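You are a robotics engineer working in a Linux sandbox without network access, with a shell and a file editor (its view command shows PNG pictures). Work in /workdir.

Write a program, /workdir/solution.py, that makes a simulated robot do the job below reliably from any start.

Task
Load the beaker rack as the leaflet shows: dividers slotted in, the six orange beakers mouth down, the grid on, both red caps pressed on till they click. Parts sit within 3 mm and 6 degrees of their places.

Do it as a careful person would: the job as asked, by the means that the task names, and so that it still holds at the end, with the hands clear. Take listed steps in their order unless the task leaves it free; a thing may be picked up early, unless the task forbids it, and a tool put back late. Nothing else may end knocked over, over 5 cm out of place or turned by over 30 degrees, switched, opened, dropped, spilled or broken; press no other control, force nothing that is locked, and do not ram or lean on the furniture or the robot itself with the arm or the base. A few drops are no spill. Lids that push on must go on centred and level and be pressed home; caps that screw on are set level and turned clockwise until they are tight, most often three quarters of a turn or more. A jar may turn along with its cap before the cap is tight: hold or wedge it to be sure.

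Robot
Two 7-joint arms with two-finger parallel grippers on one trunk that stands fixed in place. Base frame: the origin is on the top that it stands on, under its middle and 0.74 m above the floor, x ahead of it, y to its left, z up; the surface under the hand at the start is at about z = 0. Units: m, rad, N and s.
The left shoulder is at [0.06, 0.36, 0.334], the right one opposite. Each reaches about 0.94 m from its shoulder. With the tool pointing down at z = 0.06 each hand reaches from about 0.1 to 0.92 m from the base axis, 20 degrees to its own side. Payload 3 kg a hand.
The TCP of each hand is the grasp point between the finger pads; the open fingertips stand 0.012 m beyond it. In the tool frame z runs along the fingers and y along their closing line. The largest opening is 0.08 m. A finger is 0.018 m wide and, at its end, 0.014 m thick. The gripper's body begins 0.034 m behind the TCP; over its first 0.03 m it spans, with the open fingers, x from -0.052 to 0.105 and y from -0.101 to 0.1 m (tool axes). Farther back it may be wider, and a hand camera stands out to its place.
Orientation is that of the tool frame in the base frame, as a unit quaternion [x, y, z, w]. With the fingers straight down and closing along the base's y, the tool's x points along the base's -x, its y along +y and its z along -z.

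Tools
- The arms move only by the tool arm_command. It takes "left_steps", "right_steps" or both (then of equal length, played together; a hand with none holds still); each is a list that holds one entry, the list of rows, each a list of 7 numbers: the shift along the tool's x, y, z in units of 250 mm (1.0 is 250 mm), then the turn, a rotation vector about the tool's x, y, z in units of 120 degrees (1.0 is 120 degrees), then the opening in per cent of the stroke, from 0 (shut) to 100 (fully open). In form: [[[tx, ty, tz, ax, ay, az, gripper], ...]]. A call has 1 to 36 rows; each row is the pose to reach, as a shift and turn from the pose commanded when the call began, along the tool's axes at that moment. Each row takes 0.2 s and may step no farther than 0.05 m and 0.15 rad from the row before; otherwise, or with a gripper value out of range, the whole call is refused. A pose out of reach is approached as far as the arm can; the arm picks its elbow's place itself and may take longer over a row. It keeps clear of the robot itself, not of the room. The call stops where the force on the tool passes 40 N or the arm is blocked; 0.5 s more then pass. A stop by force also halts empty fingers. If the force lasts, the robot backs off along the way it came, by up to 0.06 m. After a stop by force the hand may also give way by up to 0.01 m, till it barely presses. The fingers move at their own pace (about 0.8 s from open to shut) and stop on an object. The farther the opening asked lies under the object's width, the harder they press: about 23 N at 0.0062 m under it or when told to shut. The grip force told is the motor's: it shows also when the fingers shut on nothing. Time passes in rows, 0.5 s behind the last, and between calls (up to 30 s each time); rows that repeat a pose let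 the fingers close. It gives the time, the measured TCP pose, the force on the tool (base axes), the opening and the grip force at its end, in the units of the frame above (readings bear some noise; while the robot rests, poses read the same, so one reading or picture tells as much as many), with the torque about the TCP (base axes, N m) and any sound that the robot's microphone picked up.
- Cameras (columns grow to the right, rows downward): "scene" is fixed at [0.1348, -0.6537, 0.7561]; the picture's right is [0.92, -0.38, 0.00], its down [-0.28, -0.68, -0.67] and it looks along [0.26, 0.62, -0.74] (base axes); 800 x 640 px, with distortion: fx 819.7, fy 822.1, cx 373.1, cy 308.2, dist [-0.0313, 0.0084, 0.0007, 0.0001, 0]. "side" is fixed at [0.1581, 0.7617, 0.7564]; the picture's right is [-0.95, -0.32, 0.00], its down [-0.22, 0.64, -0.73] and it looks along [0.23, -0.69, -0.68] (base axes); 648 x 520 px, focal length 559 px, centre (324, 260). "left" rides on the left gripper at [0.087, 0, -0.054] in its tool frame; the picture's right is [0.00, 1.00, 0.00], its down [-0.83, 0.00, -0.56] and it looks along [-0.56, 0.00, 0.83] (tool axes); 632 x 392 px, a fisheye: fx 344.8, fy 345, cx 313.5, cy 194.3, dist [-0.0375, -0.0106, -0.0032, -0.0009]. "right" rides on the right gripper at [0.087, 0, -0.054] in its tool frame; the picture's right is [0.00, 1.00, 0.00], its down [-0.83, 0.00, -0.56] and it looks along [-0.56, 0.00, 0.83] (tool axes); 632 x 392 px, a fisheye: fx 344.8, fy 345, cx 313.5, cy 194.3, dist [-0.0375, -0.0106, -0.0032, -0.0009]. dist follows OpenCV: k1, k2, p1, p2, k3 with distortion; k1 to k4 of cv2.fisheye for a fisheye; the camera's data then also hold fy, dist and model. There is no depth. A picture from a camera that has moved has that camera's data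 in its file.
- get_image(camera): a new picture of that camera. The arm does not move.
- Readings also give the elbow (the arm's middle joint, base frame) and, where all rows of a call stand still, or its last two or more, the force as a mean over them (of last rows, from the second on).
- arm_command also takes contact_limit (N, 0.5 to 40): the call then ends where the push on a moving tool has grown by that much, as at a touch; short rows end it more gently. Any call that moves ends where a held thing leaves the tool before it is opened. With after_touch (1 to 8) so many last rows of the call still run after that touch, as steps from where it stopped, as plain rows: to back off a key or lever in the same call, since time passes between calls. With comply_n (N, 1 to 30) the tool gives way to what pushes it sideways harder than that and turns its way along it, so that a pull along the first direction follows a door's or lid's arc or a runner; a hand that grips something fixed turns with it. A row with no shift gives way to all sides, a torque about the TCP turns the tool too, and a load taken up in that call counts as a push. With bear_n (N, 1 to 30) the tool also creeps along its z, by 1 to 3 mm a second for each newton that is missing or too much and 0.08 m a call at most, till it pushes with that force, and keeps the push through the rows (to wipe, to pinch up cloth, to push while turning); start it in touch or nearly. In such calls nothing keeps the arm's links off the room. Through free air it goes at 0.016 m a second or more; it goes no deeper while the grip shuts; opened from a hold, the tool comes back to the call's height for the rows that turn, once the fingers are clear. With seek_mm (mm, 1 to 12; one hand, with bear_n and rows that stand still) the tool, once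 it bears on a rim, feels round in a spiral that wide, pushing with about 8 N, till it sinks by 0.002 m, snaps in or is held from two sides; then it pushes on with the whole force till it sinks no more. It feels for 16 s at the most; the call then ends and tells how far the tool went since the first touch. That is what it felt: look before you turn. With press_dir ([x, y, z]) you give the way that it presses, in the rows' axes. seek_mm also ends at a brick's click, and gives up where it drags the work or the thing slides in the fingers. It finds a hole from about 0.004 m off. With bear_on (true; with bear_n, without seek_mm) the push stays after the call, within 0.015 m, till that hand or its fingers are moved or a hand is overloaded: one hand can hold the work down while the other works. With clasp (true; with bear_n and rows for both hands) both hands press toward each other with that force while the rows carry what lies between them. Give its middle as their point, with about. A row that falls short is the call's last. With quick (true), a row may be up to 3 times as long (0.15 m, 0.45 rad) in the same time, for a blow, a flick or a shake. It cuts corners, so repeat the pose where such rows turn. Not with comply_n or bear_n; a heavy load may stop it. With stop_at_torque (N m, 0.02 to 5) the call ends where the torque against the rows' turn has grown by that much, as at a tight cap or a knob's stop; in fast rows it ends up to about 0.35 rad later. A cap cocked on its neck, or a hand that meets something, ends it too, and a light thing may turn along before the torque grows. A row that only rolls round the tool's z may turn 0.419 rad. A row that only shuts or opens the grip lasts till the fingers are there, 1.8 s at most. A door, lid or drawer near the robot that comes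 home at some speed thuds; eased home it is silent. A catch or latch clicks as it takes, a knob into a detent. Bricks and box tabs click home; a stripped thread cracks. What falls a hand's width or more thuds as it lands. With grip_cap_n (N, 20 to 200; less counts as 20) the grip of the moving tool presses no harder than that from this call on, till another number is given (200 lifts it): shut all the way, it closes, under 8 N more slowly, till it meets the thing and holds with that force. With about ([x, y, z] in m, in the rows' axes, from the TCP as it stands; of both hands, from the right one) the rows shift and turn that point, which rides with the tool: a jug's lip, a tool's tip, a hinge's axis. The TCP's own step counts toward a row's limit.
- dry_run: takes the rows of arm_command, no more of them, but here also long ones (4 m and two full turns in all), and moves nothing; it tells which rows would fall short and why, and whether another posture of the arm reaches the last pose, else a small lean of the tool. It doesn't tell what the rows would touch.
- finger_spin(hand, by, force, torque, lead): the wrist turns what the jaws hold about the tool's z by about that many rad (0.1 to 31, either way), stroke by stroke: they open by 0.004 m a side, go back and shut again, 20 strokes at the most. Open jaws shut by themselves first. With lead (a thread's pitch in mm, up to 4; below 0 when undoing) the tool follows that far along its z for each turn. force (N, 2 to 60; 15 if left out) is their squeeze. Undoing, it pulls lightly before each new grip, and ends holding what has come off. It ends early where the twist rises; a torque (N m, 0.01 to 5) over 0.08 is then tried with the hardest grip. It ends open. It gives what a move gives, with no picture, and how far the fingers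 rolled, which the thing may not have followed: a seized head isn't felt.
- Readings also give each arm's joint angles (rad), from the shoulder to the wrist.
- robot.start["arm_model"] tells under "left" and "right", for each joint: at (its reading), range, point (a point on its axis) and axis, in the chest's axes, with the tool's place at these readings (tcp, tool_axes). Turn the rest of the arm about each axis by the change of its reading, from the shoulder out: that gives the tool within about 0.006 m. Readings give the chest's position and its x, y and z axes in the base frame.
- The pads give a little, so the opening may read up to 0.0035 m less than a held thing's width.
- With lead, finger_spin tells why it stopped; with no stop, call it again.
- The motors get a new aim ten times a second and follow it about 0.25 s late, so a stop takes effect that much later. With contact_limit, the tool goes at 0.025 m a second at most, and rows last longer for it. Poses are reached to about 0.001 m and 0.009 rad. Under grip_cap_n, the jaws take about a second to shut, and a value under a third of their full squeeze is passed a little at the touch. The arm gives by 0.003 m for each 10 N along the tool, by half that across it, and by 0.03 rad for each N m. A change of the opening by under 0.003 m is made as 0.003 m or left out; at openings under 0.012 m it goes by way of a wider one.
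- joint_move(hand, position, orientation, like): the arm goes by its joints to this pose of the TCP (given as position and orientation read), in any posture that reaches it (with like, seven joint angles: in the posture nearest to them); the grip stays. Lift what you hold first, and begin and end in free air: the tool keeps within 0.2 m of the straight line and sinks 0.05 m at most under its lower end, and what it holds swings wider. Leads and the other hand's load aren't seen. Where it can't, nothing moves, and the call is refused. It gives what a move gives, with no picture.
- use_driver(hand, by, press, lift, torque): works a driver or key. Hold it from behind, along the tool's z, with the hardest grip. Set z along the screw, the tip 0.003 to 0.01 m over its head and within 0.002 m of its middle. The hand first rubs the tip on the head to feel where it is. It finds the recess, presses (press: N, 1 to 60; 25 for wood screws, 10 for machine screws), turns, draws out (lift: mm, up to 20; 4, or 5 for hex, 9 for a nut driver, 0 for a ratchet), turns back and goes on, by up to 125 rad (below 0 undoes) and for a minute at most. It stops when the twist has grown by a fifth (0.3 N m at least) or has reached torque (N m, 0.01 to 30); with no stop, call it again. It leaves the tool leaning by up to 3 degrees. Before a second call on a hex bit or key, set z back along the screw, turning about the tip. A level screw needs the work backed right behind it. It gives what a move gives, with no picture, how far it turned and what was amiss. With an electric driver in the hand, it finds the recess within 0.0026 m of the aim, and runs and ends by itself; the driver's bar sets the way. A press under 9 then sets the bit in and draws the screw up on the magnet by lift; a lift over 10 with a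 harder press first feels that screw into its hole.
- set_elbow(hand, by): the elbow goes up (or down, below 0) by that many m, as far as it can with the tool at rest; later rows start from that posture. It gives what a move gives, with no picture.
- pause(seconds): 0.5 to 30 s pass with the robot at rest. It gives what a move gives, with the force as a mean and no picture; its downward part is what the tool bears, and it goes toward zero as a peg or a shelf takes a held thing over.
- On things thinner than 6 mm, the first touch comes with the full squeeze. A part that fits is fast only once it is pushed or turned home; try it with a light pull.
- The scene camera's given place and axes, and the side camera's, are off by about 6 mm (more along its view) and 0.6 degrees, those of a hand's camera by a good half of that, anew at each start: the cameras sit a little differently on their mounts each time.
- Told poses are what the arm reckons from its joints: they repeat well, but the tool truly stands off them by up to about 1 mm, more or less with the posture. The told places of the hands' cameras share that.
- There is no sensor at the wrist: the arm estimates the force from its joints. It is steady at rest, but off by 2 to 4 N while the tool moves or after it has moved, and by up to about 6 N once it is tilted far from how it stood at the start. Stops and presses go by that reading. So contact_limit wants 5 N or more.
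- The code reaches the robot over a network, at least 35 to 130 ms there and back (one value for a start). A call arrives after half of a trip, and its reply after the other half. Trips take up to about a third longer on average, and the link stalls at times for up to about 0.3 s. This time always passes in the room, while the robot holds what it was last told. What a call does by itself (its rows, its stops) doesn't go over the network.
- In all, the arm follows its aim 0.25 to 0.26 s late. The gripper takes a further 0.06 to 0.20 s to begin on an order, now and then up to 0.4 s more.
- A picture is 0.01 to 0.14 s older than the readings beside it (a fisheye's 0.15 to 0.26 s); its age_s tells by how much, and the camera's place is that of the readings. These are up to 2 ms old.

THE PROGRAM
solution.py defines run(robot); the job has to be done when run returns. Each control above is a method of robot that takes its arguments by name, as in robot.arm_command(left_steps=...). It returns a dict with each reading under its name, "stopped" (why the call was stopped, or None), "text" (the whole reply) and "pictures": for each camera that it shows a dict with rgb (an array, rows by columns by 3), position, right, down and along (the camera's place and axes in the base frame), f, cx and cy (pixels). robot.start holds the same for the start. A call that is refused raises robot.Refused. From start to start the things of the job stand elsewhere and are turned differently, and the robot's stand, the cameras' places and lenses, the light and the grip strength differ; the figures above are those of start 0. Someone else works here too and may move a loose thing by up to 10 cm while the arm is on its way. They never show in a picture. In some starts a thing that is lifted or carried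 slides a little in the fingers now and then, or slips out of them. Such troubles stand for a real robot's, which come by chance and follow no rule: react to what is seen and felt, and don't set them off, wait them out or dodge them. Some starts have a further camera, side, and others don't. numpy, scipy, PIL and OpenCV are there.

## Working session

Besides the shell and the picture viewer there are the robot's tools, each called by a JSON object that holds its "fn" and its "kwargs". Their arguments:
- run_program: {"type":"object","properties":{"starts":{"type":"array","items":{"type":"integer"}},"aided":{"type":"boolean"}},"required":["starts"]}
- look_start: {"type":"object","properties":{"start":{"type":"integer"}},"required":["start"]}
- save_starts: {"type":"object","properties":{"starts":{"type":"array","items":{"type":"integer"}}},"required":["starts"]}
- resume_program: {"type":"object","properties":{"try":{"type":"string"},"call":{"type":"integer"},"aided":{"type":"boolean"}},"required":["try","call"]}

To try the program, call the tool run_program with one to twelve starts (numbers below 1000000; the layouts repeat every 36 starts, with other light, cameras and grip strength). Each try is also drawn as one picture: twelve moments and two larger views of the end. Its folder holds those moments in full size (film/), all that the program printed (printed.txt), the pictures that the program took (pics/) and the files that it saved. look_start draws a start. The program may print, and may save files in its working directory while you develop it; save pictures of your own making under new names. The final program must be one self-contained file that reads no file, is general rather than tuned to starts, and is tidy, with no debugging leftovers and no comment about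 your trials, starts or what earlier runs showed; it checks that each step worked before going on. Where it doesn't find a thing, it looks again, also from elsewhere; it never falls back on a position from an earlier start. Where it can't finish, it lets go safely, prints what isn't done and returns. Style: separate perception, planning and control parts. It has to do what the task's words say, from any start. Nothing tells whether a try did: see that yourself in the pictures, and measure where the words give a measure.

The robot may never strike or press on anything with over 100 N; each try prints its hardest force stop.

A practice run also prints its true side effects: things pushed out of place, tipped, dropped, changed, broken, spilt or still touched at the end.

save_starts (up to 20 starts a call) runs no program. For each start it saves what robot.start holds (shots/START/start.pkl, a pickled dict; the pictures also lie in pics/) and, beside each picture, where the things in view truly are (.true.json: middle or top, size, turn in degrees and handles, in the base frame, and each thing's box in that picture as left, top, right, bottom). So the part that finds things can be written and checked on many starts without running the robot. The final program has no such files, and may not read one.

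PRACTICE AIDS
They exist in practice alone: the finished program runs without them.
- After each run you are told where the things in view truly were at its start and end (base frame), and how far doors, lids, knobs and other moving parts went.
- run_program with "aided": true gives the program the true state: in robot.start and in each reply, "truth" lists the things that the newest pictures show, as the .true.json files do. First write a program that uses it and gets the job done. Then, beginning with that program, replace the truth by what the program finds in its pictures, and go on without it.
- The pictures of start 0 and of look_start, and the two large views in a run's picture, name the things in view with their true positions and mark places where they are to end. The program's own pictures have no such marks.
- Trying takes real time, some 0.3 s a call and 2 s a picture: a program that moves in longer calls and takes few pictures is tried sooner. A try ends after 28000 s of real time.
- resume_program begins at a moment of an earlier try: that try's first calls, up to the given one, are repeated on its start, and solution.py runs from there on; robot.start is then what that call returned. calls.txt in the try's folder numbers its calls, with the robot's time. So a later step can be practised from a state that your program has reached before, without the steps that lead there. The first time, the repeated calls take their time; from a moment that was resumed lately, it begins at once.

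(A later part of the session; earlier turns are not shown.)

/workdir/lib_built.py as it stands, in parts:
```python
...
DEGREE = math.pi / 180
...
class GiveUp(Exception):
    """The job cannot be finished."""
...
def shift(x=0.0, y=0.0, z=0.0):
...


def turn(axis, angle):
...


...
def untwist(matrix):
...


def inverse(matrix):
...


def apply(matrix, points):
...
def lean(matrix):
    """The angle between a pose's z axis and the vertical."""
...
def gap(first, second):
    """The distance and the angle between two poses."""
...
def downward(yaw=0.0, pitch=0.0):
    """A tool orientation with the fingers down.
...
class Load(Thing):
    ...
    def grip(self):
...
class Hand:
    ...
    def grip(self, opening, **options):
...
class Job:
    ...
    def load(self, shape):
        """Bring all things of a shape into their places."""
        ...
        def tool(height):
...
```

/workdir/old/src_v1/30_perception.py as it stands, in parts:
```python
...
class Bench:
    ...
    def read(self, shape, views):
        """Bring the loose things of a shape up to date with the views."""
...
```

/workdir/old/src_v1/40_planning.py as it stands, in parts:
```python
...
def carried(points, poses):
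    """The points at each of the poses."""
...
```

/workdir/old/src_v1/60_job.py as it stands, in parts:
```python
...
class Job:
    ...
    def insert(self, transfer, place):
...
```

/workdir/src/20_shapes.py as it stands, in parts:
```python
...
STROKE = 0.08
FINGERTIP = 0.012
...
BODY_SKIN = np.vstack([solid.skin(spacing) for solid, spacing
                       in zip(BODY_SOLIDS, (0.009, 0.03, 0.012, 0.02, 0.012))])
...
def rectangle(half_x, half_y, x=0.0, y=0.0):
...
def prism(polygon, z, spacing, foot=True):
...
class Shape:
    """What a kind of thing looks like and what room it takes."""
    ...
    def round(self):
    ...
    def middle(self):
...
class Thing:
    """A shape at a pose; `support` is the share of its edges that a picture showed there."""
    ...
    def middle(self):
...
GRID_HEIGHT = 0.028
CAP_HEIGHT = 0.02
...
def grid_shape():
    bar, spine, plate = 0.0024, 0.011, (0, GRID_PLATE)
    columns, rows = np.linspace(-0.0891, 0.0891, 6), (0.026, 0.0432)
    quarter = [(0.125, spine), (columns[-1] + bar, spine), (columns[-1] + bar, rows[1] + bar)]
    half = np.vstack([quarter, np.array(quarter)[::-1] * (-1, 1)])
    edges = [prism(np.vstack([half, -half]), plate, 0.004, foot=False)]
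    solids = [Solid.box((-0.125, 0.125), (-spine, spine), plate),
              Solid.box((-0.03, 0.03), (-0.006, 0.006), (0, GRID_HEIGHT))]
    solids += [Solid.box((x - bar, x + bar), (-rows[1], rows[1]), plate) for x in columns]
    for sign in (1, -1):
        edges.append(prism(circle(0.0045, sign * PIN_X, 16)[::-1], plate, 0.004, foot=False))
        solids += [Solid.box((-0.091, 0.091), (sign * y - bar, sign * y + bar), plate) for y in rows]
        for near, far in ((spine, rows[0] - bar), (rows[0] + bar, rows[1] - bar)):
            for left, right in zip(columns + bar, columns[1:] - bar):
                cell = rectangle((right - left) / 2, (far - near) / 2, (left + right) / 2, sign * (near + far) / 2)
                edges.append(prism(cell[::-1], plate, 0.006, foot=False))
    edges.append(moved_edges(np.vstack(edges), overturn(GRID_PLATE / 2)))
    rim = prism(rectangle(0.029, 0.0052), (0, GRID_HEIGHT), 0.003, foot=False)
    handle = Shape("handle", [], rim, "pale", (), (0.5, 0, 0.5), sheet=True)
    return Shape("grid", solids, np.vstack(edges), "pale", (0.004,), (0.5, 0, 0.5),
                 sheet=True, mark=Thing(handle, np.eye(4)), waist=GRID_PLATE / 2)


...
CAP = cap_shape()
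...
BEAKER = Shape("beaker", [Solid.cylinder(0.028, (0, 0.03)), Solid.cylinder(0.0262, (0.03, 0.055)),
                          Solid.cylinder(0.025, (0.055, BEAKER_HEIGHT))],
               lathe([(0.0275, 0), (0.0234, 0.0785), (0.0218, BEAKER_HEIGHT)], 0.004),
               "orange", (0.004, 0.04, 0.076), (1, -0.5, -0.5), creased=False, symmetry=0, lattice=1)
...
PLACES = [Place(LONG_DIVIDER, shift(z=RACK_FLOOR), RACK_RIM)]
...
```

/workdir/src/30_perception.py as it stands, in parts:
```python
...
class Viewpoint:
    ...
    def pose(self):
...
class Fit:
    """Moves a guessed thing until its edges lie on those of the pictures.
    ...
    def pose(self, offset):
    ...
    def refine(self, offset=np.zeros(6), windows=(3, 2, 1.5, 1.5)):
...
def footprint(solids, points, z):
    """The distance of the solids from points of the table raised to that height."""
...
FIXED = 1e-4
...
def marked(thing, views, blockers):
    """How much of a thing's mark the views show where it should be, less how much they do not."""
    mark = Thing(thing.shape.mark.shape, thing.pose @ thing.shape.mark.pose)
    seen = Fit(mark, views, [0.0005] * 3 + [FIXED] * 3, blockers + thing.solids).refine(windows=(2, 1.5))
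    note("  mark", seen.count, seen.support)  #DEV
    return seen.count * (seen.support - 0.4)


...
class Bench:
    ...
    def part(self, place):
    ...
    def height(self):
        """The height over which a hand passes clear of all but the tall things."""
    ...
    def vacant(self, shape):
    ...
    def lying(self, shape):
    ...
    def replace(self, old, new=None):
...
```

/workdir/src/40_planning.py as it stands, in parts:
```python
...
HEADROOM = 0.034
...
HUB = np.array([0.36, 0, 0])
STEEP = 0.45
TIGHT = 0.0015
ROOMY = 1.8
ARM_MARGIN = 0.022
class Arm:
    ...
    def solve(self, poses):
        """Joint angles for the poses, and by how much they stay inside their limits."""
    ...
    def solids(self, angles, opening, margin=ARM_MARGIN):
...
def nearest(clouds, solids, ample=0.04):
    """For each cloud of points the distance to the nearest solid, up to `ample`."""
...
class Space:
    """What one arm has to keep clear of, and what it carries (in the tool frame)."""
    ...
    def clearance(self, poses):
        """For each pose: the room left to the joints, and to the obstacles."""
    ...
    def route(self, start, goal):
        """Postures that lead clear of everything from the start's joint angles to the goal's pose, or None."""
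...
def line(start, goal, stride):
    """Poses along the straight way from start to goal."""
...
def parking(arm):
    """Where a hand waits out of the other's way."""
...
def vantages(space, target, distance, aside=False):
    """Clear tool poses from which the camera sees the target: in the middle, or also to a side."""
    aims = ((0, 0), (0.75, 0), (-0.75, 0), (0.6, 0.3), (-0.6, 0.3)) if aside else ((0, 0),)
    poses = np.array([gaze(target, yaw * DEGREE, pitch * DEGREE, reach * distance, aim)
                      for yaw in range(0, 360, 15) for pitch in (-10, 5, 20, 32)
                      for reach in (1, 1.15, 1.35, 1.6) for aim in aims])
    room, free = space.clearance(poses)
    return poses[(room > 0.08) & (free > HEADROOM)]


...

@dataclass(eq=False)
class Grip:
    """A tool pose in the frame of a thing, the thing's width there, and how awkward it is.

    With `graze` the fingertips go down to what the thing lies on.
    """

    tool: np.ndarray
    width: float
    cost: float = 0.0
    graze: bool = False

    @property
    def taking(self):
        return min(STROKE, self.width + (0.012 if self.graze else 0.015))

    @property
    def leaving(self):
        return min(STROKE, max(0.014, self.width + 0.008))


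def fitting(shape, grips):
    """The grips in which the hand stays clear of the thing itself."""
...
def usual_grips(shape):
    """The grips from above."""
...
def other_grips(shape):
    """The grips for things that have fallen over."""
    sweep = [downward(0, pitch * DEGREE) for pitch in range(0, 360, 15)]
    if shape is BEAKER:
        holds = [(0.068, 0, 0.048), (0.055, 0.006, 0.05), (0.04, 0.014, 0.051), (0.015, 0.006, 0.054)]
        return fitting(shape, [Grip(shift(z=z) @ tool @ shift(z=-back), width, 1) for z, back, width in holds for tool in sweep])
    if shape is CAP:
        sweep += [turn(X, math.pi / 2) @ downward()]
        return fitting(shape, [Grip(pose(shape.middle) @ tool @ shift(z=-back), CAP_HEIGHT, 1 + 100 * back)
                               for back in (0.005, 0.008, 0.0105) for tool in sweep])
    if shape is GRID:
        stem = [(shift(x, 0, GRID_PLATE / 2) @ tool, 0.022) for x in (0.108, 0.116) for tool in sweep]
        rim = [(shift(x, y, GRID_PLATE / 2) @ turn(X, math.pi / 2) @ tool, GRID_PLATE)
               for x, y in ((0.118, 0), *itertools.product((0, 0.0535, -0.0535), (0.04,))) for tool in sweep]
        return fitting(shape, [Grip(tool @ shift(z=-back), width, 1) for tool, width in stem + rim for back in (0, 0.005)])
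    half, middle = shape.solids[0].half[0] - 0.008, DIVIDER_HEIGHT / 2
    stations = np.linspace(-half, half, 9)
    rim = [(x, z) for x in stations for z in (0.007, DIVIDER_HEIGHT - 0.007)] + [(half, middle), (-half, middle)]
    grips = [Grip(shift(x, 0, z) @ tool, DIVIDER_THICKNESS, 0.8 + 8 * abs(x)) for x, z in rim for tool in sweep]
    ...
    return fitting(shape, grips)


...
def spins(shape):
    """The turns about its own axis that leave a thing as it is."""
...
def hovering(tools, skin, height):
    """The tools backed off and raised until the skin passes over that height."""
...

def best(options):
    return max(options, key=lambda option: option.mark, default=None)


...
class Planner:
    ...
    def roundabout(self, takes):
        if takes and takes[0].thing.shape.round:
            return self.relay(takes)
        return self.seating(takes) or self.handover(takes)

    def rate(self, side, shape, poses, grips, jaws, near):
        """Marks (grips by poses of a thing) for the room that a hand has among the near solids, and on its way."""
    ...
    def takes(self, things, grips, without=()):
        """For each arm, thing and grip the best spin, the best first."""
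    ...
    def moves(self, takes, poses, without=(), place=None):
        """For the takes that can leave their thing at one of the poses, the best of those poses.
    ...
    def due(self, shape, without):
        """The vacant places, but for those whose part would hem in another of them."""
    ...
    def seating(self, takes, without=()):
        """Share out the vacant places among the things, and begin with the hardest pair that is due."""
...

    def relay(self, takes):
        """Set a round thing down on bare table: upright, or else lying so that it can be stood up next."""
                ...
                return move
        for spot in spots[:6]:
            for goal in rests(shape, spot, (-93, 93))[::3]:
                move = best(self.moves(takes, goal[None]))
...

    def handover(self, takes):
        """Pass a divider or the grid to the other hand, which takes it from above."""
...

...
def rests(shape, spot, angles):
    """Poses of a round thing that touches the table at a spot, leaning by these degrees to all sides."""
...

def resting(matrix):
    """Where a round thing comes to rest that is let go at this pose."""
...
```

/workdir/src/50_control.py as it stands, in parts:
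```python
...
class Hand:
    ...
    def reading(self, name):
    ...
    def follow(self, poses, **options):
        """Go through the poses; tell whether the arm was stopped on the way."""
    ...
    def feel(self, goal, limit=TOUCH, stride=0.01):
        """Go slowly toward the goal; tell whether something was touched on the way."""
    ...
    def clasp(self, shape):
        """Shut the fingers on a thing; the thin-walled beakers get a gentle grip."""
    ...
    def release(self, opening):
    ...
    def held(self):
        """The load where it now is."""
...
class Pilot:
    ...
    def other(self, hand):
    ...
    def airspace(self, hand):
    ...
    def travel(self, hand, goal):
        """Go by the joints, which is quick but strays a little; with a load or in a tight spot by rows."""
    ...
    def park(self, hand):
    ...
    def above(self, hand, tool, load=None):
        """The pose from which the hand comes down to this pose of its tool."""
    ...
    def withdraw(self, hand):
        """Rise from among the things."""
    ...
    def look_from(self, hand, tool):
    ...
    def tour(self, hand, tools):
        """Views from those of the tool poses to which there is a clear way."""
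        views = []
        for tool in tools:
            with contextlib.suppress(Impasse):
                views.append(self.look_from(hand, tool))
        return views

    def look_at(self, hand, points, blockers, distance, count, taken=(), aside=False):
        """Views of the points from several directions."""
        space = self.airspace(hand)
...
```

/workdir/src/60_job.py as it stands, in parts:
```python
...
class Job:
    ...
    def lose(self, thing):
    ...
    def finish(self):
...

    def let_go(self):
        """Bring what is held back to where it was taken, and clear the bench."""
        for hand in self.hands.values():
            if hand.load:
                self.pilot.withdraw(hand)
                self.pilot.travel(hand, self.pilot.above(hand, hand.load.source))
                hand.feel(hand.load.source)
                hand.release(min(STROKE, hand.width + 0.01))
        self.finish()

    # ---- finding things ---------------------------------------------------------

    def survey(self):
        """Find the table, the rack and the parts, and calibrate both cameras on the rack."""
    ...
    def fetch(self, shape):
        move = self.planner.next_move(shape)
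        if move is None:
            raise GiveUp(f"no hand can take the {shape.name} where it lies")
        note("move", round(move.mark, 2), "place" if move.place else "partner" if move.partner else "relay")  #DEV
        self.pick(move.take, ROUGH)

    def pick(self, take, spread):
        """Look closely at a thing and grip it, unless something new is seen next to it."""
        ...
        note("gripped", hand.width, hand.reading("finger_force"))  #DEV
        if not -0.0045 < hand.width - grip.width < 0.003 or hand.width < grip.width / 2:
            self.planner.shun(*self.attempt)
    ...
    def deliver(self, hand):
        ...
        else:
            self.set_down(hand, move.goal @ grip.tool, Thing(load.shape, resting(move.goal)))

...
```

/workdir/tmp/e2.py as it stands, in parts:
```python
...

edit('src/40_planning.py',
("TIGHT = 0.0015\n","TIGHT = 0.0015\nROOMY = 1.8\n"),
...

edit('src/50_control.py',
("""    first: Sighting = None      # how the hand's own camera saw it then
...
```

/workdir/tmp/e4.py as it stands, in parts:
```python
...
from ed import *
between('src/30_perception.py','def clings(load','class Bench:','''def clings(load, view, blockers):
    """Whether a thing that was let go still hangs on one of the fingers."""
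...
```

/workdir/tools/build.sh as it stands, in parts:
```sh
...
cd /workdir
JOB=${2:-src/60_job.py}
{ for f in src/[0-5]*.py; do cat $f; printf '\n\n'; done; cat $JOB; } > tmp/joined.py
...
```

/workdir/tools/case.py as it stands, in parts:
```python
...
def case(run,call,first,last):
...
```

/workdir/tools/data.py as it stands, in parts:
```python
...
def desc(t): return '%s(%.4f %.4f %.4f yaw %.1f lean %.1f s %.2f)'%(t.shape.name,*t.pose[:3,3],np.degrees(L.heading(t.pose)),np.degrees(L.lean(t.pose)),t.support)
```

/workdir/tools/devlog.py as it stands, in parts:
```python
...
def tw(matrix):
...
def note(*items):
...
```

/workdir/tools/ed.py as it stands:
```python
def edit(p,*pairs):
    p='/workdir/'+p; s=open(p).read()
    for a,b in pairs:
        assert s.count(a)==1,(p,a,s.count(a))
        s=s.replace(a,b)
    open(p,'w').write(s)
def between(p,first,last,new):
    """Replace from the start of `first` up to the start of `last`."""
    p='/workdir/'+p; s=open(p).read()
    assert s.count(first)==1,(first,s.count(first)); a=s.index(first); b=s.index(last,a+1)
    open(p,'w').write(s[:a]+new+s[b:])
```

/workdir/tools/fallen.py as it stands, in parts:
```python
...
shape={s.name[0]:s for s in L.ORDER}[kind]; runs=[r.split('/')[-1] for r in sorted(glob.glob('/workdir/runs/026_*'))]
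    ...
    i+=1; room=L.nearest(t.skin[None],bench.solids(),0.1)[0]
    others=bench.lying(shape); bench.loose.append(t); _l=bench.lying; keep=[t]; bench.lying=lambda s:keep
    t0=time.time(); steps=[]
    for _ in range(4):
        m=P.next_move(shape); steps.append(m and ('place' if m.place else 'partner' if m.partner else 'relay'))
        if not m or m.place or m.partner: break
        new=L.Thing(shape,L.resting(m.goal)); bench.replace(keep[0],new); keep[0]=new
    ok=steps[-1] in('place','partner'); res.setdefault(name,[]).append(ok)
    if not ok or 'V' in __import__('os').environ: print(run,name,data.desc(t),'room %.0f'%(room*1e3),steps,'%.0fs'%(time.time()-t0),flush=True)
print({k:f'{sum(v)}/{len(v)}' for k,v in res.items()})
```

```bash
cd /workdir && export PYTHONPATH=$PYTHONPATH:/workdir OMP_NUM_THREADS=1 OPENBLAS_NUM_THREADS=1; cat > tmp/t8.py <<'E'
import sys,time,itertools; sys.path.insert(0,'/workdir/tools')
from case import *
C=[]
for run,c,a,b,spot in (('029_start15',76,77,101,(.35,.04,.03)),('029_start10',77,78,102,(.35,-.14,.03)),('029_start8',74,75,100,(.47,.0,.03)),('029_start17',75,76,101,(.47,.0,.03)),('029_start19',75,76,100,(.44,.07,.03)),('029_start2',77,78,103,(.25,-.07,.03))):
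    bench,P,V,d=case(run,c,a,b)
    g=[l for l in open(f'runs/{run}/notes.txt') if 'close grid' in l][0]
    S=pickle.load(open(f'runs/{run}/states.pkl','rb')); k=min(k for k in S if k>=b); p=[t[1] for t in S[k]['loose'] if t[0]=='grid'][0]
    C.append((V,L.Thing(L.GRID,p),bench.solids()))
for hx,hy,z,con in itertools.product((0.029,),(0.005,0.0056),(0.0265,0.028),(None,(0.5,0,0.5))):
    sh=L.Shape('h',[],L.prism(L.rectangle(hx,hy),(0,z),0.003,foot=False),'pale',(),con,sheet=True)
    print(hx,hy,z,con,[(round(float(s.support),2),s.count) for s in [L.Fit(L.Thing(sh,t.pose),V,[0.0005]*3+[L.FIXED]*3,b+t.solids[:1]+t.solids[2:]).refine(windows=(2,1.5)) for V,t,b in C]])
E
python3 tmp/t8.py; cat > tmp/t9.py <<'E'
import sys,time,itertools; sys.path.insert(0,'/workdir/tools')
from case import *
for run in ('026_start27','026_start30'):
    S=pickle.load(open(f'/workdir/runs/{run}/states.pkl','rb')); c=[k for k,s in S.items() if len(s['seated'])==10 and s['loads']][0]
    bench,arms,P,d=state.load(run,c); print(run,len(bench.bare),bench.rack.middle,bench.lying(L.CAP))
    t=L.Thing(L.CAP,L.shift(.4322,.2265,.02)@L.turn(L.X,np.pi)); bench.loose.append(t)
    T=P.takes([t],L.other_grips(L.CAP)); print(len(L.other_grips(L.CAP)),len(T),[(x.side,round(np.degrees(np.arccos(x.grip.tool[2,2]))),round(x.mark,1)) for x in T])
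    spot=np.array([.37,.1,0])
    for a in (-93,93):
        m=P.moves(T,L.rests(L.CAP,spot,(a,))); print(a,[(x.take.side,round(np.degrees(np.arccos(x.take.grip.tool[2,2]))),round(x.mark,1)) for x in m])
E
python3 tmp/t9.py
```

```text
0.029 0.005 0.0265 None [(0.6, 308), (0.58, 308), (0.61, 308), (0.45, 308), (0.63, 308), (0.48, 308)]
0.029 0.005 0.0265 (0.5, 0, 0.5) [(0.59, 308), (0.49, 308), (0.6, 308), (0.45, 308), (0.34, 308), (0.15, 308)]
0.029 0.005 0.028 None [(0.37, 308), (0.39, 308), (0.44, 308), (0.46, 308), (0.54, 308), (0.52, 308)]
0.029 0.005 0.028 (0.5, 0, 0.5) [(0.37, 308), (0.34, 308), (0.43, 308), (0.46, 308), (0.33, 308), (0.14, 308)]
0.029 0.0056 0.0265 None [(0.66, 322), (0.67, 322), (0.8, 322), (0.83, 322), (0.62, 322), (0.46, 322)]
0.029 0.0056 0.0265 (0.5, 0, 0.5) [(0.66, 322), (0.63, 322), (0.78, 322), (0.82, 322), (0.53, 322), (0.14, 322)]
0.029 0.0056 0.028 None [(0.69, 322), (0.53, 322), (0.8, 322), (0.78, 322), (0.66, 322), (0.46, 322)]
0.029 0.0056 0.028 (0.5, 0, 0.5) [(0.67, 322), (0.52, 322), (0.79, 322), (0.77, 322), (0.51, 322), (0.15, 322)]
026_start27 263 [ 0.2 -0.   0.1] [Thing(shape=Shape(name='cap', solids=[Solid(frame=array([[1., 0., 0., 0.],
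       [0., 1., 0., 0.],
       [0., 0., 1., 0.],
       [0., 0., 0., 1.]]), half=array([0., 0., 0.]), corner=0.01, pad=0.0)], edges=array([[[ 0. ,  0. ,  0. ],
        [ 1. ,  0.1, -0. ],
        [-0. , -0. , -1. ]],

       [[ 0. ,  0. ,  0. ],
        [ 1. ,  0.2, -0. ],
        [-0. , -0. , -1. ]],

       [[ 0. ,  0. ,  0. ],
        [ 0.9,  0.4, -0. ],
        [-0. , -0. , -1. ]],

       ...,

       [[ 0. , -0. ,  0. ],
        [ 0.7, -0.3,  0.6],
        [ 0.8, -0.2,  0.6]],

       [[ 0. , -0. ,  0. ],
        [ 0.8, -0.2,  0.6],
        [ 0.8, -0.1,  0.6]],

       [[ 0. , -0. ,  0. ],
        [ 0.8, -0.2,  0.6],
        [ 0.8, -0.1,  0.6]]], shape=(520, 3, 3)), colour='red', levels=(0.002, 0.018), contrast=(1, -1.5, 0), creased=False, symmetry=0, lattice=1, sheet=False, mark=Thing(shape=Shape(name='hole', solids=[], edges=array([[[ 0. ,  0. ,  0. ],
        [ 0. ,  0. ,  1. ],
        [ 1. ,  0.1, -0. ]],

       [[ 0. ,  0. ,  0. ],
        [ 0. ,  0. ,  1. ],
        [ 0.9,  0.4, -0. ]],

       [[ 0. ,  0. ,  0. ],
        [ 0. ,  0. ,  1. ],
        [ 0.8,  0.6, -0. ]],

       [[ 0. ,  0. ,  0. ],
        [ 0. ,  0. ,  1. ],
        [ 0.6,  0.8, -0. ]],

       [[ 0. ,  0. ,  0. ],
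        [ 0. ,  0. ,  1. ],
        [ 0.4,  0.9, -0. ]],

       [[ 0. ,  0. ,  0. ],
        [ 0. ,  0. ,  1. ],
        [ 0.1,  1. , -0. ]],

       [[-0. ,  0. ,  0. ],
        [ 0. ,  0. ,  1. ],
        [-0.1,  1. ,  0. ]],

       [[-0. ,  0. ,  0. ],
        [ 0. ,  0. ,  1. ],
        [-0.4,  0.9,  0. ]],

       [[-0. ,  0. ,  0. ],
        [ 0. ,  0. ,  1. ],
        [-0.6,  0.8,  0. ]],

       [[-0. ,  0. ,  0. ],
        [ 0. ,  0. ,  1. ],
        [-0.8,  0.6,  0. ]],

       [[-0. ,  0. ,  0. ],
        [ 0. ,  0. ,  1. ],
        [-0.9,  0.4,  0. ]],

       [[-0. ,  0. ,  0. ],
        [ 0. ,  0. ,  1. ],
        [-1. ,  0.1,  0. ]],

       [[-0. , -0. ,  0. ],
        [ 0. ,  0. ,  1. ],
        [-1. , -0.1,  0. ]],

       [[-0. , -0. ,  0. ],
        [ 0. ,  0. ,  1. ],
        [-0.9, -0.4,  0. ]],

       [[-0. , -0. ,  0. ],
        [ 0. ,  0. ,  1. ],
        [-0.8, -0.6,  0. ]],

       [[-0. , -0. ,  0. ],
        [ 0. ,  0. ,  1. ],
        [-0.6, -0.8,  0. ]],

       [[-0. , -0. ,  0. ],
        [ 0. ,  0. ,  1. ],
        [-0.4, -0.9,  0. ]],

       [[-0. , -0. ,  0. ],
        [ 0. ,  0. ,  1. ],
        [-0.1, -1. ,  0. ]],

       [[ 0. , -0. ,  0. ],
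        [ 0. ,  0. ,  1. ],
        [ 0.1, -1. ,  0. ]],

       [[ 0. , -0. ,  0. ],
        [ 0. ,  0. ,  1. ],
        [ 0.4, -0.9,  0. ]],

       [[ 0. , -0. ,  0. ],
        [ 0. ,  0. ,  1. ],
        [ 0.6, -0.8,  0. ]],

       [[ 0. , -0. ,  0. ],
        [ 0. ,  0. ,  1. ],
        [ 0.8, -0.6,  0. ]],

       [[ 0. , -0. ,  0. ],
        [ 0. ,  0. ,  1. ],
        [ 0.9, -0.4,  0. ]],

       [[ 0. , -0. ,  0. ],
        [ 0. ,  0. ,  1. ],
        [ 1. , -0.1,  0. ]]]), colour='red', levels=(), contrast=(-0.4, 0, 0), creased=True, symmetry=3.141592653589793, lattice=0.0015, sheet=True, mark=None, waist=0.0), pose=array([[ 1.,  0.,  0.,  0.],
       [ 0., -1., -0.,  0.],
       [ 0.,  0., -1.,  0.],
       [ 0.,  0.,  0.,  1.]]), support=0.0), waist=0.01), pose=array([[ 1. , -0. , -0. ,  0.5],
       [-0. ,  1. , -0. ,  0.2],
       [ 0. ,  0. ,  1. ,  0. ],
       [ 0. ,  0. ,  0. ,  1. ]]), support=0.0)]
75 22 [('left', 0, np.float64(1.0)), ('right', 0, np.float64(0.8)), ('left', 0, np.float64(0.8)), ('left', 15, np.float64(0.6)), ('left', 15, np.float64(0.6)), ('right', 0, np.float64(0.6)), ('right', 15, np.float64(0.4)), ('right', 15, np.float64(0.4)), ('left', 0, np.float64(0.3)), ('left', 15, np.float64(0.2)), ('left', 15, np.float64(0.2)), ('right', 0, np.float64(0.1)), ('left', 30, np.float64(0.1)), ('right', 15, np.float64(0.0)), ('right', 15, np.float64(0.0)), ('right', 30, np.float64(-0.1)), ('left', 30, np.float64(-0.1)), ('left', 30, np.float64(-0.2)), ('left', 45, np.float64(-0.3)), ('right', 30, np.float64(-0.3)), ('right', 30, np.float64(-0.4)), ('right', 45, np.float64(-0.5))]
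-93 []
93 []
026_start30 294 [ 0.3 -0.1  0.1] [Thing(shape=Shape(name='cap', solids=[Solid(frame=array([[1., 0., 0., 0.],
       [0., 1., 0., 0.],
       [0., 0., 1., 0.],
       [0., 0., 0., 1.]]), half=array([0., 0., 0.]), corner=0.01, pad=0.0)], edges=array([[[ 0. ,  0. ,  0. ],
        [ 1. ,  0.1, -0. ],
        [-0. , -0. , -1. ]],

       [[ 0. ,  0. ,  0. ],
        [ 1. ,  0.2, -0. ],
        [-0. , -0. , -1. ]],

       [[ 0. ,  0. ,  0. ],
        [ 0.9,  0.4, -0. ],
        [-0. , -0. , -1. ]],

       ...,

       [[ 0. , -0. ,  0. ],
        [ 0.7, -0.3,  0.6],
        [ 0.8, -0.2,  0.6]],

       [[ 0. , -0. ,  0. ],
        [ 0.8, -0.2,  0.6],
        [ 0.8, -0.1,  0.6]],

       [[ 0. , -0. ,  0. ],
        [ 0.8, -0.2,  0.6],
        [ 0.8, -0.1,  0.6]]], shape=(520, 3, 3)), colour='red', levels=(0.002, 0.018), contrast=(1, -1.5, 0), creased=False, symmetry=0, lattice=1, sheet=False, mark=Thing(shape=Shape(name='hole', solids=[], edges=array([[[ 0. ,  0. ,  0. ],
        [ 0. ,  0. ,  1. ],
        [ 1. ,  0.1, -0. ]],

       [[ 0. ,  0. ,  0. ],
        [ 0. ,  0. ,  1. ],
        [ 0.9,  0.4, -0. ]],

       [[ 0. ,  0. ,  0. ],
        [ 0. ,  0. ,  1. ],
        [ 0.8,  0.6, -0. ]],

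       [[ 0. ,  0. ,  0. ],
        [ 0. ,  0. ,  1. ],
        [ 0.6,  0.8, -0. ]],

       [[ 0. ,  0. ,  0. ],
        [ 0. ,  0. ,  1. ],
        [ 0.4,  0.9, -0. ]],

       [[ 0. ,  0. ,  0. ],
        [ 0. ,  0. ,  1. ],
        [ 0.1,  1. , -0. ]],

       [[-0. ,  0. ,  0. ],
        [ 0. ,  0. ,  1. ],
        [-0.1,  1. ,  0. ]],

       [[-0. ,  0. ,  0. ],
        [ 0. ,  0. ,  1. ],
        [-0.4,  0.9,  0. ]],

       [[-0. ,  0. ,  0. ],
        [ 0. ,  0. ,  1. ],
        [-0.6,  0.8,  0. ]],

       [[-0. ,  0. ,  0. ],
        [ 0. ,  0. ,  1. ],
        [-0.8,  0.6,  0. ]],

       [[-0. ,  0. ,  0. ],
        [ 0. ,  0. ,  1. ],
        [-0.9,  0.4,  0. ]],

       [[-0. ,  0. ,  0. ],
        [ 0. ,  0. ,  1. ],
        [-1. ,  0.1,  0. ]],

       [[-0. , -0. ,  0. ],
        [ 0. ,  0. ,  1. ],
        [-1. , -0.1,  0. ]],

       [[-0. , -0. ,  0. ],
        [ 0. ,  0. ,  1. ],
        [-0.9, -0.4,  0. ]],

       [[-0. , -0. ,  0. ],
        [ 0. ,  0. ,  1. ],
        [-0.8, -0.6,  0. ]],

       [[-0. , -0. ,  0. ],
        [ 0. ,  0. ,  1. ],
        [-0.6, -0.8,  0. ]],

       [[-0. , -0. ,  0. ],
        [ 0. ,  0. ,  1. ],
        [-0.4, -0.9,  0. ]],

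       [[-0. , -0. ,  0. ],
        [ 0. ,  0. ,  1. ],
        [-0.1, -1. ,  0. ]],

       [[ 0. , -0. ,  0. ],
        [ 0. ,  0. ,  1. ],
        [ 0.1, -1. ,  0. ]],

       [[ 0. , -0. ,  0. ],
        [ 0. ,  0. ,  1. ],
        [ 0.4, -0.9,  0. ]],

       [[ 0. , -0. ,  0. ],
        [ 0. ,  0. ,  1. ],
        [ 0.6, -0.8,  0. ]],

       [[ 0. , -0. ,  0. ],
        [ 0. ,  0. ,  1. ],
        [ 0.8, -0.6,  0. ]],

       [[ 0. , -0. ,  0. ],
        [ 0. ,  0. ,  1. ],
        [ 0.9, -0.4,  0. ]],

       [[ 0. , -0. ,  0. ],
        [ 0. ,  0. ,  1. ],
        [ 1. , -0.1,  0. ]]]), colour='red', levels=(), contrast=(-0.4, 0, 0), creased=True, symmetry=3.141592653589793, lattice=0.0015, sheet=True, mark=None, waist=0.0), pose=array([[ 1.,  0.,  0.,  0.],
       [ 0., -1., -0.,  0.],
       [ 0.,  0., -1.,  0.],
       [ 0.,  0.,  0.,  1.]]), support=0.0), waist=0.01), pose=array([[ 1. , -0. , -0. ,  0.5],
       [-0. ,  1. , -0. ,  0.3],
       [ 0. ,  0. ,  1. ,  0. ],
       [ 0. ,  0. ,  0. ,  1. ]]), support=0.0)]
75 22 [('left', 0, np.float64(1.0)), ('right', 0, np.float64(0.8)), ('left', 0, np.float64(0.8)), ('left', 15, np.float64(0.6)), ('left', 15, np.float64(0.6)), ('right', 0, np.float64(0.6)), ('right', 15, np.float64(0.4)), ('right', 15, np.float64(0.4)), ('left', 0, np.float64(0.3)), ('left', 15, np.float64(0.2)), ('left', 15, np.float64(0.2)), ('right', 0, np.float64(0.1)), ('left', 30, np.float64(0.1)), ('right', 15, np.float64(0.0)), ('right', 15, np.float64(0.0)), ('right', 30, np.float64(-0.1)), ('left', 30, np.float64(-0.1)), ('left', 30, np.float64(-0.2)), ('left', 45, np.float64(-0.3)), ('right', 30, np.float64(-0.3)), ('right', 30, np.float64(-0.4)), ('right', 45, np.float64(-0.5))]
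-93 []
93 []
```

```bash
cd /workdir && export PYTHONPATH=$PYTHONPATH:/workdir OMP_NUM_THREADS=1 OPENBLAS_NUM_THREADS=1; cat > tmp/e.py <<'E'
import sys; sys.path.insert(0,'tools')
from ed import *
edit('src/20_shapes.py',("rim = prism(rectangle(0.029, 0.0052), (0, GRID_HEIGHT), 0.003, foot=False)","rim = prism(rectangle(0.029, 0.0056), (0, GRID_HEIGHT - 0.001), 0.003, foot=False)"))
edit('src/30_perception.py',("[FIXED] * 3, blockers + thing.solids).refine(","[FIXED] * 3, blockers).refine("),("(seen.support - 0.4)","(seen.support - 0.33)"))
between('src/40_planning.py','''        for spot in spots[:6]:
''','''    def handover(self, takes):''','''        for angle, spot in itertools.product((LYING, 105, 118)[:1 + 2 * (shape is CAP)], spots[:6]):
            for goal in rests(shape, spot, (-angle, angle))[::3]:
                move = best(self.moves(takes, goal[None]))
                gone = [move.take.thing] if move else []
                onward = self.takes([Thing(shape, resting(shape, goal))], other_grips(shape), gone) if move else []
                if self.moves(onward, rests(shape, spot, (0, *tilts)), gone):
                    return move
        return None

''')
s=open('src/40_planning.py').read(); k=s.index('def resting(matrix):')
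open('src/40_planning.py','w').write(s[:k]+'''def resting(shape, matrix):
    """Where a round thing comes to rest that is let go at this pose."""
    if lean(matrix) < 1:
        return pose(matrix[:3, 3] * (1, 1, 0))
    options = rests(shape, apply(matrix, shape.middle) * (1, 1, 0), (LYING,))
    return options[np.argmax(options[:, :3, 2] @ matrix[:3, 2])]
''')
edit('src/40_planning.py',("STEEP = 0.45\n","STEEP = 0.45\nLYING = 92\n"))
edit('src/60_job.py',("resting(move.goal)","resting(load.shape, move.goal)"))
edit('tools/fallen.py',("L.resting(m.goal)","L.resting(shape,m.goal)"))
E
python3 tmp/e.py; tools/build.sh; cat > tmp/t9.py <<'E'
import sys,time,itertools; sys.path.insert(0,'/workdir/tools')
from case import *
for run,p in (('026_start27',(.5,.075)),('026_start5',(.2,.15))):
  for n in (10,11):
    S=pickle.load(open(f'/workdir/runs/{run}/states.pkl','rb')); c=[k for k,s in S.items() if len(s['seated'])==n and s['loads']][0]
    bench,arms,P,d=state.load(run,c); P.shunned=[]; print(run,n,data.desc(bench.rack),[data.desc(t) for t in bench.lying(L.CAP)],[ (s,np.round(np.degrees(L.untwist(L.inverse(l['pose']))[3:])),l['source'][:3,3]*1e3) for s,l in d['loads'].items()])
    t=L.Thing(L.CAP,L.shift(*p,0)); bench.loose.append(t)
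    T=P.takes([t],L.usual_grips(L.CAP)); print(len(T))
    for pl in bench.vacant(L.CAP):
        m=P.moves(T,bench.part(pl).pose@L.spins(L.CAP),(),pl); print(bench.part(pl).pose[:3,3]*1e3,[(x.take.side,round(np.degrees(np.arccos(-x.take.grip.tool[2,2]))),round(float(x.mark),1)) for x in m][:8])
    print(P.seating(T) is not None,[L.PLACES.index(p) for p in P.due(L.CAP,[t])])
E
python3 tmp/t9.py
```

```text
026_start27 10 rack(0.2279 -0.0174 0.0034 yaw 53.2 lean 0.0 s 0.00) ['cap(0.5291 0.2381 0.0004 yaw 0.0 lean 0.3 s 0.00)'] [('left', array([  -0., -156.,   -0.]), array([349.7, 363. ,  23.8]))]
52
[295.6  73.2  95.9] [('right', 0, 4.3), ('right', 8, 4.3), ('right', 8, 4.2), ('right', 16, 4.2), ('right', 0, 5.1), ('right', 8, 5.0), ('right', 16, 4.0), ('right', 24, 4.0)]
[ 160.4 -107.9   96. ] [('right', 16, 3.4), ('right', 16, 2.7), ('right', 24, 3.6), ('right', 16, 4.1), ('right', 16, 3.4), ('right', 24, 2.6), ('right', 24, 4.3), ('right', 32, 3.7)]
True [10, 11]
026_start27 11 rack(0.2285 -0.0176 0.0034 yaw 53.0 lean 0.0 s 0.00) [] [('left', array([  -0., -172.,   -0.]), array([529. , 237.8,  22. ]))]
52
[ 160.5 -107.8   96. ] [('right', 16, 3.4), ('right', 16, 2.7), ('right', 24, 3.6), ('right', 16, 4.1), ('right', 16, 3.4), ('right', 24, 2.6), ('right', 24, 4.3), ('right', 32, 3.7)]
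True [11]
026_start5 10 rack(0.1921 0.0466 0.0017 yaw 11.5 lean 1.2 s 0.00) ['cap(0.4498 0.2549 -0.0004 yaw 0.0 lean 0.2 s 0.00)'] [('right', array([  -0., -156.,   -0.]), array([429.8, 146.2,  21.9]))]
0
[300.9  69.3  96.4] []
[79.5 24.2 92. ] []
False [10, 11]
026_start5 11 rack(0.1921 0.0465 0.0017 yaw 11.4 lean 1.2 s 0.00) [] [('left', array([  0., 172.,   0.]), array([449.4, 255.4,  21.2]))]
0
[301.   69.   96.4] []
False [10]
```

```bash
cd /workdir && export PYTHONPATH=$PYTHONPATH:/workdir OMP_NUM_THREADS=1 OPENBLAS_NUM_THREADS=1; sed -i "s/'partner' if m.partner else 'relay'))/'partner' if m.partner else 'relay %.2f %.2f %.0f'%(*m.goal[:2,3],np.degrees(L.lean(m.goal)))))/" tools/fallen.py; (python3 tools/fallen.py c 60 > tmp/fc.txt 2>&1 &  python3 tools/fallen.py b 60 > tmp/fb.txt 2>&1; wait); cat tmp/fc.txt tmp/fb.txt
```

```text
026_start27 lying cap(0.3048 -0.1121 0.0100 yaw -26.4 lean 90.0 s 0.00) room 37 [None] 1s
026_start27 lying cap(0.2708 0.1655 0.0100 yaw -80.9 lean 90.0 s 0.00) room 3 [None] 1s
026_start5 lying cap(0.2622 0.1951 0.0100 yaw -4.3 lean 90.0 s 0.00) room 4 [None] 1s
026_start32 lying cap(0.0087 -0.1994 0.0100 yaw -124.3 lean 90.0 s 0.00) room 52 [None] 0s
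026_start27 lying cap(0.3587 0.0662 0.0100 yaw -156.9 lean 90.0 s 0.00) room 32 [None] 1s
026_start5 up cap(0.1993 0.1515 0.0000 yaw -152.3 lean 0.0 s 0.00) room 21 [None] 2s
{np.str_('over'): '22/22', np.str_('up'): '18/19', np.str_('lying'): '14/19'}
026_start16 lying beaker(0.3102 -0.3713 0.0290 yaw 83.4 lean 93.0 s 0.00) room 1 [None] 0s
026_start16 over beaker(0.2404 -0.2863 0.0800 yaw -30.5 lean 180.0 s 0.00) room 10 ['relay 0.20 0.13 92', 'relay 0.20 0.13 92', 'relay 0.20 0.13 92', 'relay 0.20 0.13 92'] 7s
026_start30 over beaker(0.2062 -0.0174 0.0800 yaw -129.2 lean 180.0 s 0.00) room 3 [None] 2s
026_start16 over beaker(0.3003 -0.2979 0.0800 yaw -154.7 lean 180.0 s 0.00) room 18 [None] 6s
026_start30 over beaker(0.2746 -0.2464 0.0800 yaw 89.4 lean 180.0 s 0.00) room 27 [None] 1s
026_start4 over beaker(0.1635 -0.3217 0.0800 yaw 135.5 lean 180.0 s 0.00) room 3 [None] 0s
026_start35 lying beaker(0.1350 -0.1753 0.0290 yaw -111.0 lean 93.0 s 0.00) room 28 [None] 0s
026_start34 lying beaker(0.3395 -0.4439 0.0290 yaw 49.4 lean 93.0 s 0.00) room 4 [None] 0s
026_start32 lying beaker(0.2363 -0.4057 0.0290 yaw -21.8 lean 93.0 s 0.00) room 3 [None] 0s
026_start16 over beaker(0.2571 -0.3531 0.0800 yaw -177.6 lean 180.0 s 0.00) room 14 ['relay 0.20 0.13 92', 'relay 0.20 0.13 92', 'relay 0.20 0.13 92', 'relay 0.20 0.13 92'] 7s
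{np.str_('over'): '17/23', np.str_('up'): '18/18', np.str_('lying'): '15/19'}
```

```bash
cd /workdir && export PYTHONPATH=$PYTHONPATH:/workdir OMP_NUM_THREADS=1 OPENBLAS_NUM_THREADS=1; cat > tmp/e.py <<'E'
import sys; sys.path.insert(0,'tools')
from ed import *
edit('src/40_planning.py',
('''    With `graze` the fingertips go down to what the thing lies on.
    """
''','''    With `graze` the fingertips go down to what the thing lies on; `play` is how much
    narrower the thing may turn out as the fingers shut.
    """
'''),
("    graze: bool = False\n","    graze: bool = False\n    play: float = 0.0045\n"),
('''        sweep += [turn(X, math.pi / 2) @ downward()]
        return fitting(shape, [Grip(pose(shape.middle) @ tool @ shift(z=-back), CAP_HEIGHT, 1 + 100 * back)
                               for back in (0.005, 0.008, 0.0105) for tool in sweep])
''','''        grips = [Grip(pose(shape.middle) @ tool @ shift(z=-back), CAP_HEIGHT, 1 + 100 * back)
                 for back in (0.005, 0.008, 0.0105) for tool in sweep]
        for skew, pitch in itertools.product(np.radians(np.arange(22.5, 180, 22.5)), (60, 90, 120)):
            tool = pose(shape.middle) @ turn(X, skew) @ downward(0, pitch * DEGREE) @ shift(z=-0.008)
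            grips.append(Grip(tool, CAP_HEIGHT * (math.sin(skew) + abs(math.cos(skew))), 2.5, play=0.012))
        return fitting(shape, grips)
'''),
('''        if takes and takes[0].thing.shape.round:
            return self.relay(takes)
''','''        if takes and takes[0].thing.shape.round:
            moves = (self.relay([take for take in takes if take.thing is thing])
                     for thing in dict.fromkeys(take.thing for take in takes))
            return next(filter(None, moves), None)
'''),
('''    return poses[(room > 0.08) & (free > HEADROOM)]''','''    return poses[(room > 0.08) & (free > HEADROOM) & (poses[:, 0, 3] > 0.03)]'''),
('''def best(options):''','''@dataclass(eq=False)
class Drag:
    """Shut fingertips on a thing that cannot be gripped where it lies, and the way to draw it along."""

    side: str
    thing: Thing
    tool: np.ndarray
    way: np.ndarray
    mark: float


def best(options):'''))
between('src/40_planning.py','    def relay(self, takes):','    def handover(self, takes):','''    def spots(self, thing):
        """Bare places on the table for a thing, the handiest first."""
        bare = self.bench.bare
        room = footprint(self.bench.solids(thing), bare, 0.004)
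        reach = np.abs(bare[:, 0] - 0.37) + 0.5 * np.abs(bare[:, 1])
        order = np.argsort(reach + np.linalg.norm(bare - thing.middle, axis=1) - 5 * np.minimum(room, 0.11))
        return bare[order[room[order] > 0.055]]

    def relay(self, takes):
        """Set a round thing down on bare table: upright, or else lying so that it can be stood up next."""
        thing = takes[0].thing
        shape, spots = thing.shape, self.spots(thing)[:36:2]
        tilts = (-14, 14) if shape is BEAKER else (-24, -12, 12, 24)
        for angles, spot in itertools.product([(0,), tilts], spots):
            move = best(self.moves(takes, rests(shape, spot, angles)))
            if move and self.seating(self.takes([Thing(shape, pose(spot))], usual_grips(shape), [thing]), [thing]):
                return move
        for angle, spot in itertools.product((LYING, 105, 118)[:1 + 2 * (shape is CAP)], spots[:6]):
            for goal in rests(shape, spot, (-angle, angle))[::3]:
                move = best(self.moves(takes, goal[None]))
                onward = self.takes([Thing(shape, resting(shape, goal))], other_grips(shape), [thing]) if move else []
                if self.moves(onward, rests(shape, spot, (0, *tilts)), [thing]):
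                    return move
        return None

    def drag(self, thing):
        """The best way to draw a thing toward more room, or None."""
        bench, skin = self.bench, thing.skin
        near = bench.solids(thing)
        ways = np.array([length * turn(Z, angle * DEGREE)[:3, 0] for angle in range(0, 360, 20) for length in (0.04, 0.08)])
        start, *rooms = (nearest(skin + part * ways[:, None], near, 0.1) for part in (0, 0.2, 0.5, 0.75, 1))
        gains = rooms[-1] - 0.3 * np.linalg.norm(thing.middle + ways - self.spots(thing)[0], axis=1)
        open_ = (np.min(rooms, axis=0) > np.minimum(start, 0.002) - 0.002) & (thing.middle[0] + ways[:, 0] > 0.05)
        points = skin[np.argsort(0.3 * np.linalg.norm((skin - thing.middle)[:, :2], axis=1) - skin[:, 2])[:24:6]]
        attitudes = np.array([downward(yaw * DEGREE, pitch * DEGREE) for yaw in range(0, 360, 15) for pitch in (0, 20, -20)])
        tools = np.vstack([pose(point) @ attitudes @ shift(z=-FINGERTIP) for point in points])
        options = []
        for (side, arm), k in itertools.product(self.arms.items(), [k for k in np.argsort(-gains) if open_[k]][:4]):
            space = Space(arm, near, 0)
            passed = [pose(part * ways[k] + 0.004 * Z) @ tools for part in (0, 0.5, 1)]
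            passed += [hovering(low, space.skin, bench.height()) for low in passed[::2]]
            room, free = np.min([space.clearance(poses) for poses in passed], axis=0)
            free = np.minimum(free, nearest(carried(BODY_SKIN, tools), thing.solids))
            marks = 20 * gains[k] + 100 * np.minimum(free, 0.012) + np.minimum(room, 0.3) - 5 * tools[:, 2, 2]
            options += [Drag(side, thing, tools[n], ways[k], marks[n]) for n in np.flatnonzero((room > 0.03) & (free > 0.003))]
        return best(options)

''')
edit('src/60_job.py',
('''        if move is None:
            raise GiveUp(f"no hand can take the {shape.name} where it lies")
''','''        if move is None:
            self.draw_out(shape)
            return
'''),
('''    def pick(self, take, spread):''','''    def draw_out(self, shape):
        """Press lightly on a thing that is hemmed in, draw it into the open, and count it as lost there."""
        pilot = self.pilot
        drag = best(filter(None, map(self.planner.drag, self.bench.lying(shape))))
        if drag is None:
            raise GiveUp(f"no hand can take the {shape.name} where it lies")
        note("drag", drag.side, drag.thing, tw(drag.tool), drag.way * 1000)  #DEV
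        hand = self.hands[drag.side]
        pilot.park(pilot.other(hand))
        hand.clasp(shape)
        pilot.travel(hand, pilot.above(hand, drag.tool))
        try:
            hand.feel(shift(z=0.012) @ drag.tool)
            hand.feel(shift(z=-0.006) @ drag.tool, 5, 0.002)
            hand.follow(line(hand.pose, pose(drag.way) @ hand.pose, 0.004), bear_n=4)
            note("  dragged", tw(hand.pose), hand.reading("ft_force"))  #DEV
        finally:
            self.lose(drag.thing)
        pilot.withdraw(hand)

    def pick(self, take, spread):'''),
("if not -0.0045 < hand.width - grip.width < 0.003","if not -grip.play < hand.width - grip.width < 0.003"),
('''        self.finish()

    # ---- finding''','''        self.finish()

    # ---- finding'''))
between('src/60_job.py','    def let_go(self):','    # ---- finding things','''    def let_go(self):
        """Bring what is held back to where it was taken, and clear the bench."""
        for hand in self.hands.values():
            if hand.load:
                with contextlib.suppress(Impasse):
                    self.pilot.park(self.pilot.other(hand))
                    self.pilot.withdraw(hand)
                    self.pilot.travel(hand, self.pilot.above(hand, hand.load.source))
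                hand.feel(pose((hand.load.source[2, 3] - hand.pose[2, 3]) * Z) @ hand.pose if gap(hand.pose, hand.load.source)[1] > 0.05 else hand.load.source)
                hand.release(min(STROKE, hand.width + 0.01))
        self.finish()

''')
edit('src/60_job.py',('''                with contextlib.suppress(Impasse):
                    self.pilot.park(self.pilot.other(hand))
                    self.pilot.withdraw(hand)
                    self.pilot.travel(hand, self.pilot.above(hand, hand.load.source))
                hand.feel(pose((hand.load.source[2, 3] - hand.pose[2, 3]) * Z) @ hand.pose if gap(hand.pose, hand.load.source)[1] > 0.05 else hand.load.source)
''','''                down = shift(z=-hand.held().skin[:, 2].min()) @ hand.pose
                with contextlib.suppress(Impasse):
                    self.pilot.park(self.pilot.other(hand))
                    self.pilot.withdraw(hand)
                    self.pilot.travel(hand, self.pilot.above(hand, hand.load.source))
                    down = hand.load.source
                hand.feel(down)
'''),('"""Bring what is held back to where it was taken, and clear the bench."""','"""Set what is held down, if possible where it was taken, and clear the bench."""'))
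edit('src/50_control.py',('''        """Views from those of the tool poses to which there is a clear way."""
        views = []
        for tool in tools:
            with contextlib.suppress(Impasse):
                views.append(self.look_from(hand, tool))
''','''        """Views from those of the tool poses to which there is a clear way, and back from which as well."""
        views = []
        for tool, angles in zip(tools, hand.arm.solve(tools)[0]):
            if self.airspace(hand).route(angles, parking(hand.arm)):
                with contextlib.suppress(Impasse):
                    views.append(self.look_from(hand, tool))
'''))
edit('tools/fallen.py',("        if not m or m.place or m.partner: break\n","""        if not m:
            g=P.drag(keep[0])
            if g:
                steps[-1]='drag %s'%(g.way*1e3); new=L.Thing(shape,L.pose(g.way)@keep[0].pose); bench.replace(keep[0],new); keep[0]=new; continue
        if not m or m.place or m.partner: break
"""),("    others=bench.lying(shape);","    if kind=='b': bench.loose=[x for x in bench.loose if x.shape is not shape]\n    others=bench.lying(shape);"),("if not ok or","if not ok or 'drag' in str(steps) or"))
E
python3 tmp/e.py; tools/build.sh; (for k in c g; do python3 tools/fallen.py $k 50 > tmp/f$k.txt 2>&1; done &  for k in b l s; do python3 tools/fallen.py $k 40 > tmp/f$k.txt 2>&1; done; wait); cat tmp/f[cgbls].txt | cut -c5-170
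```

```text
Still running in the background as job /tmp/bash_jobs.1000/22e5d8063382 (pid 10815).
```

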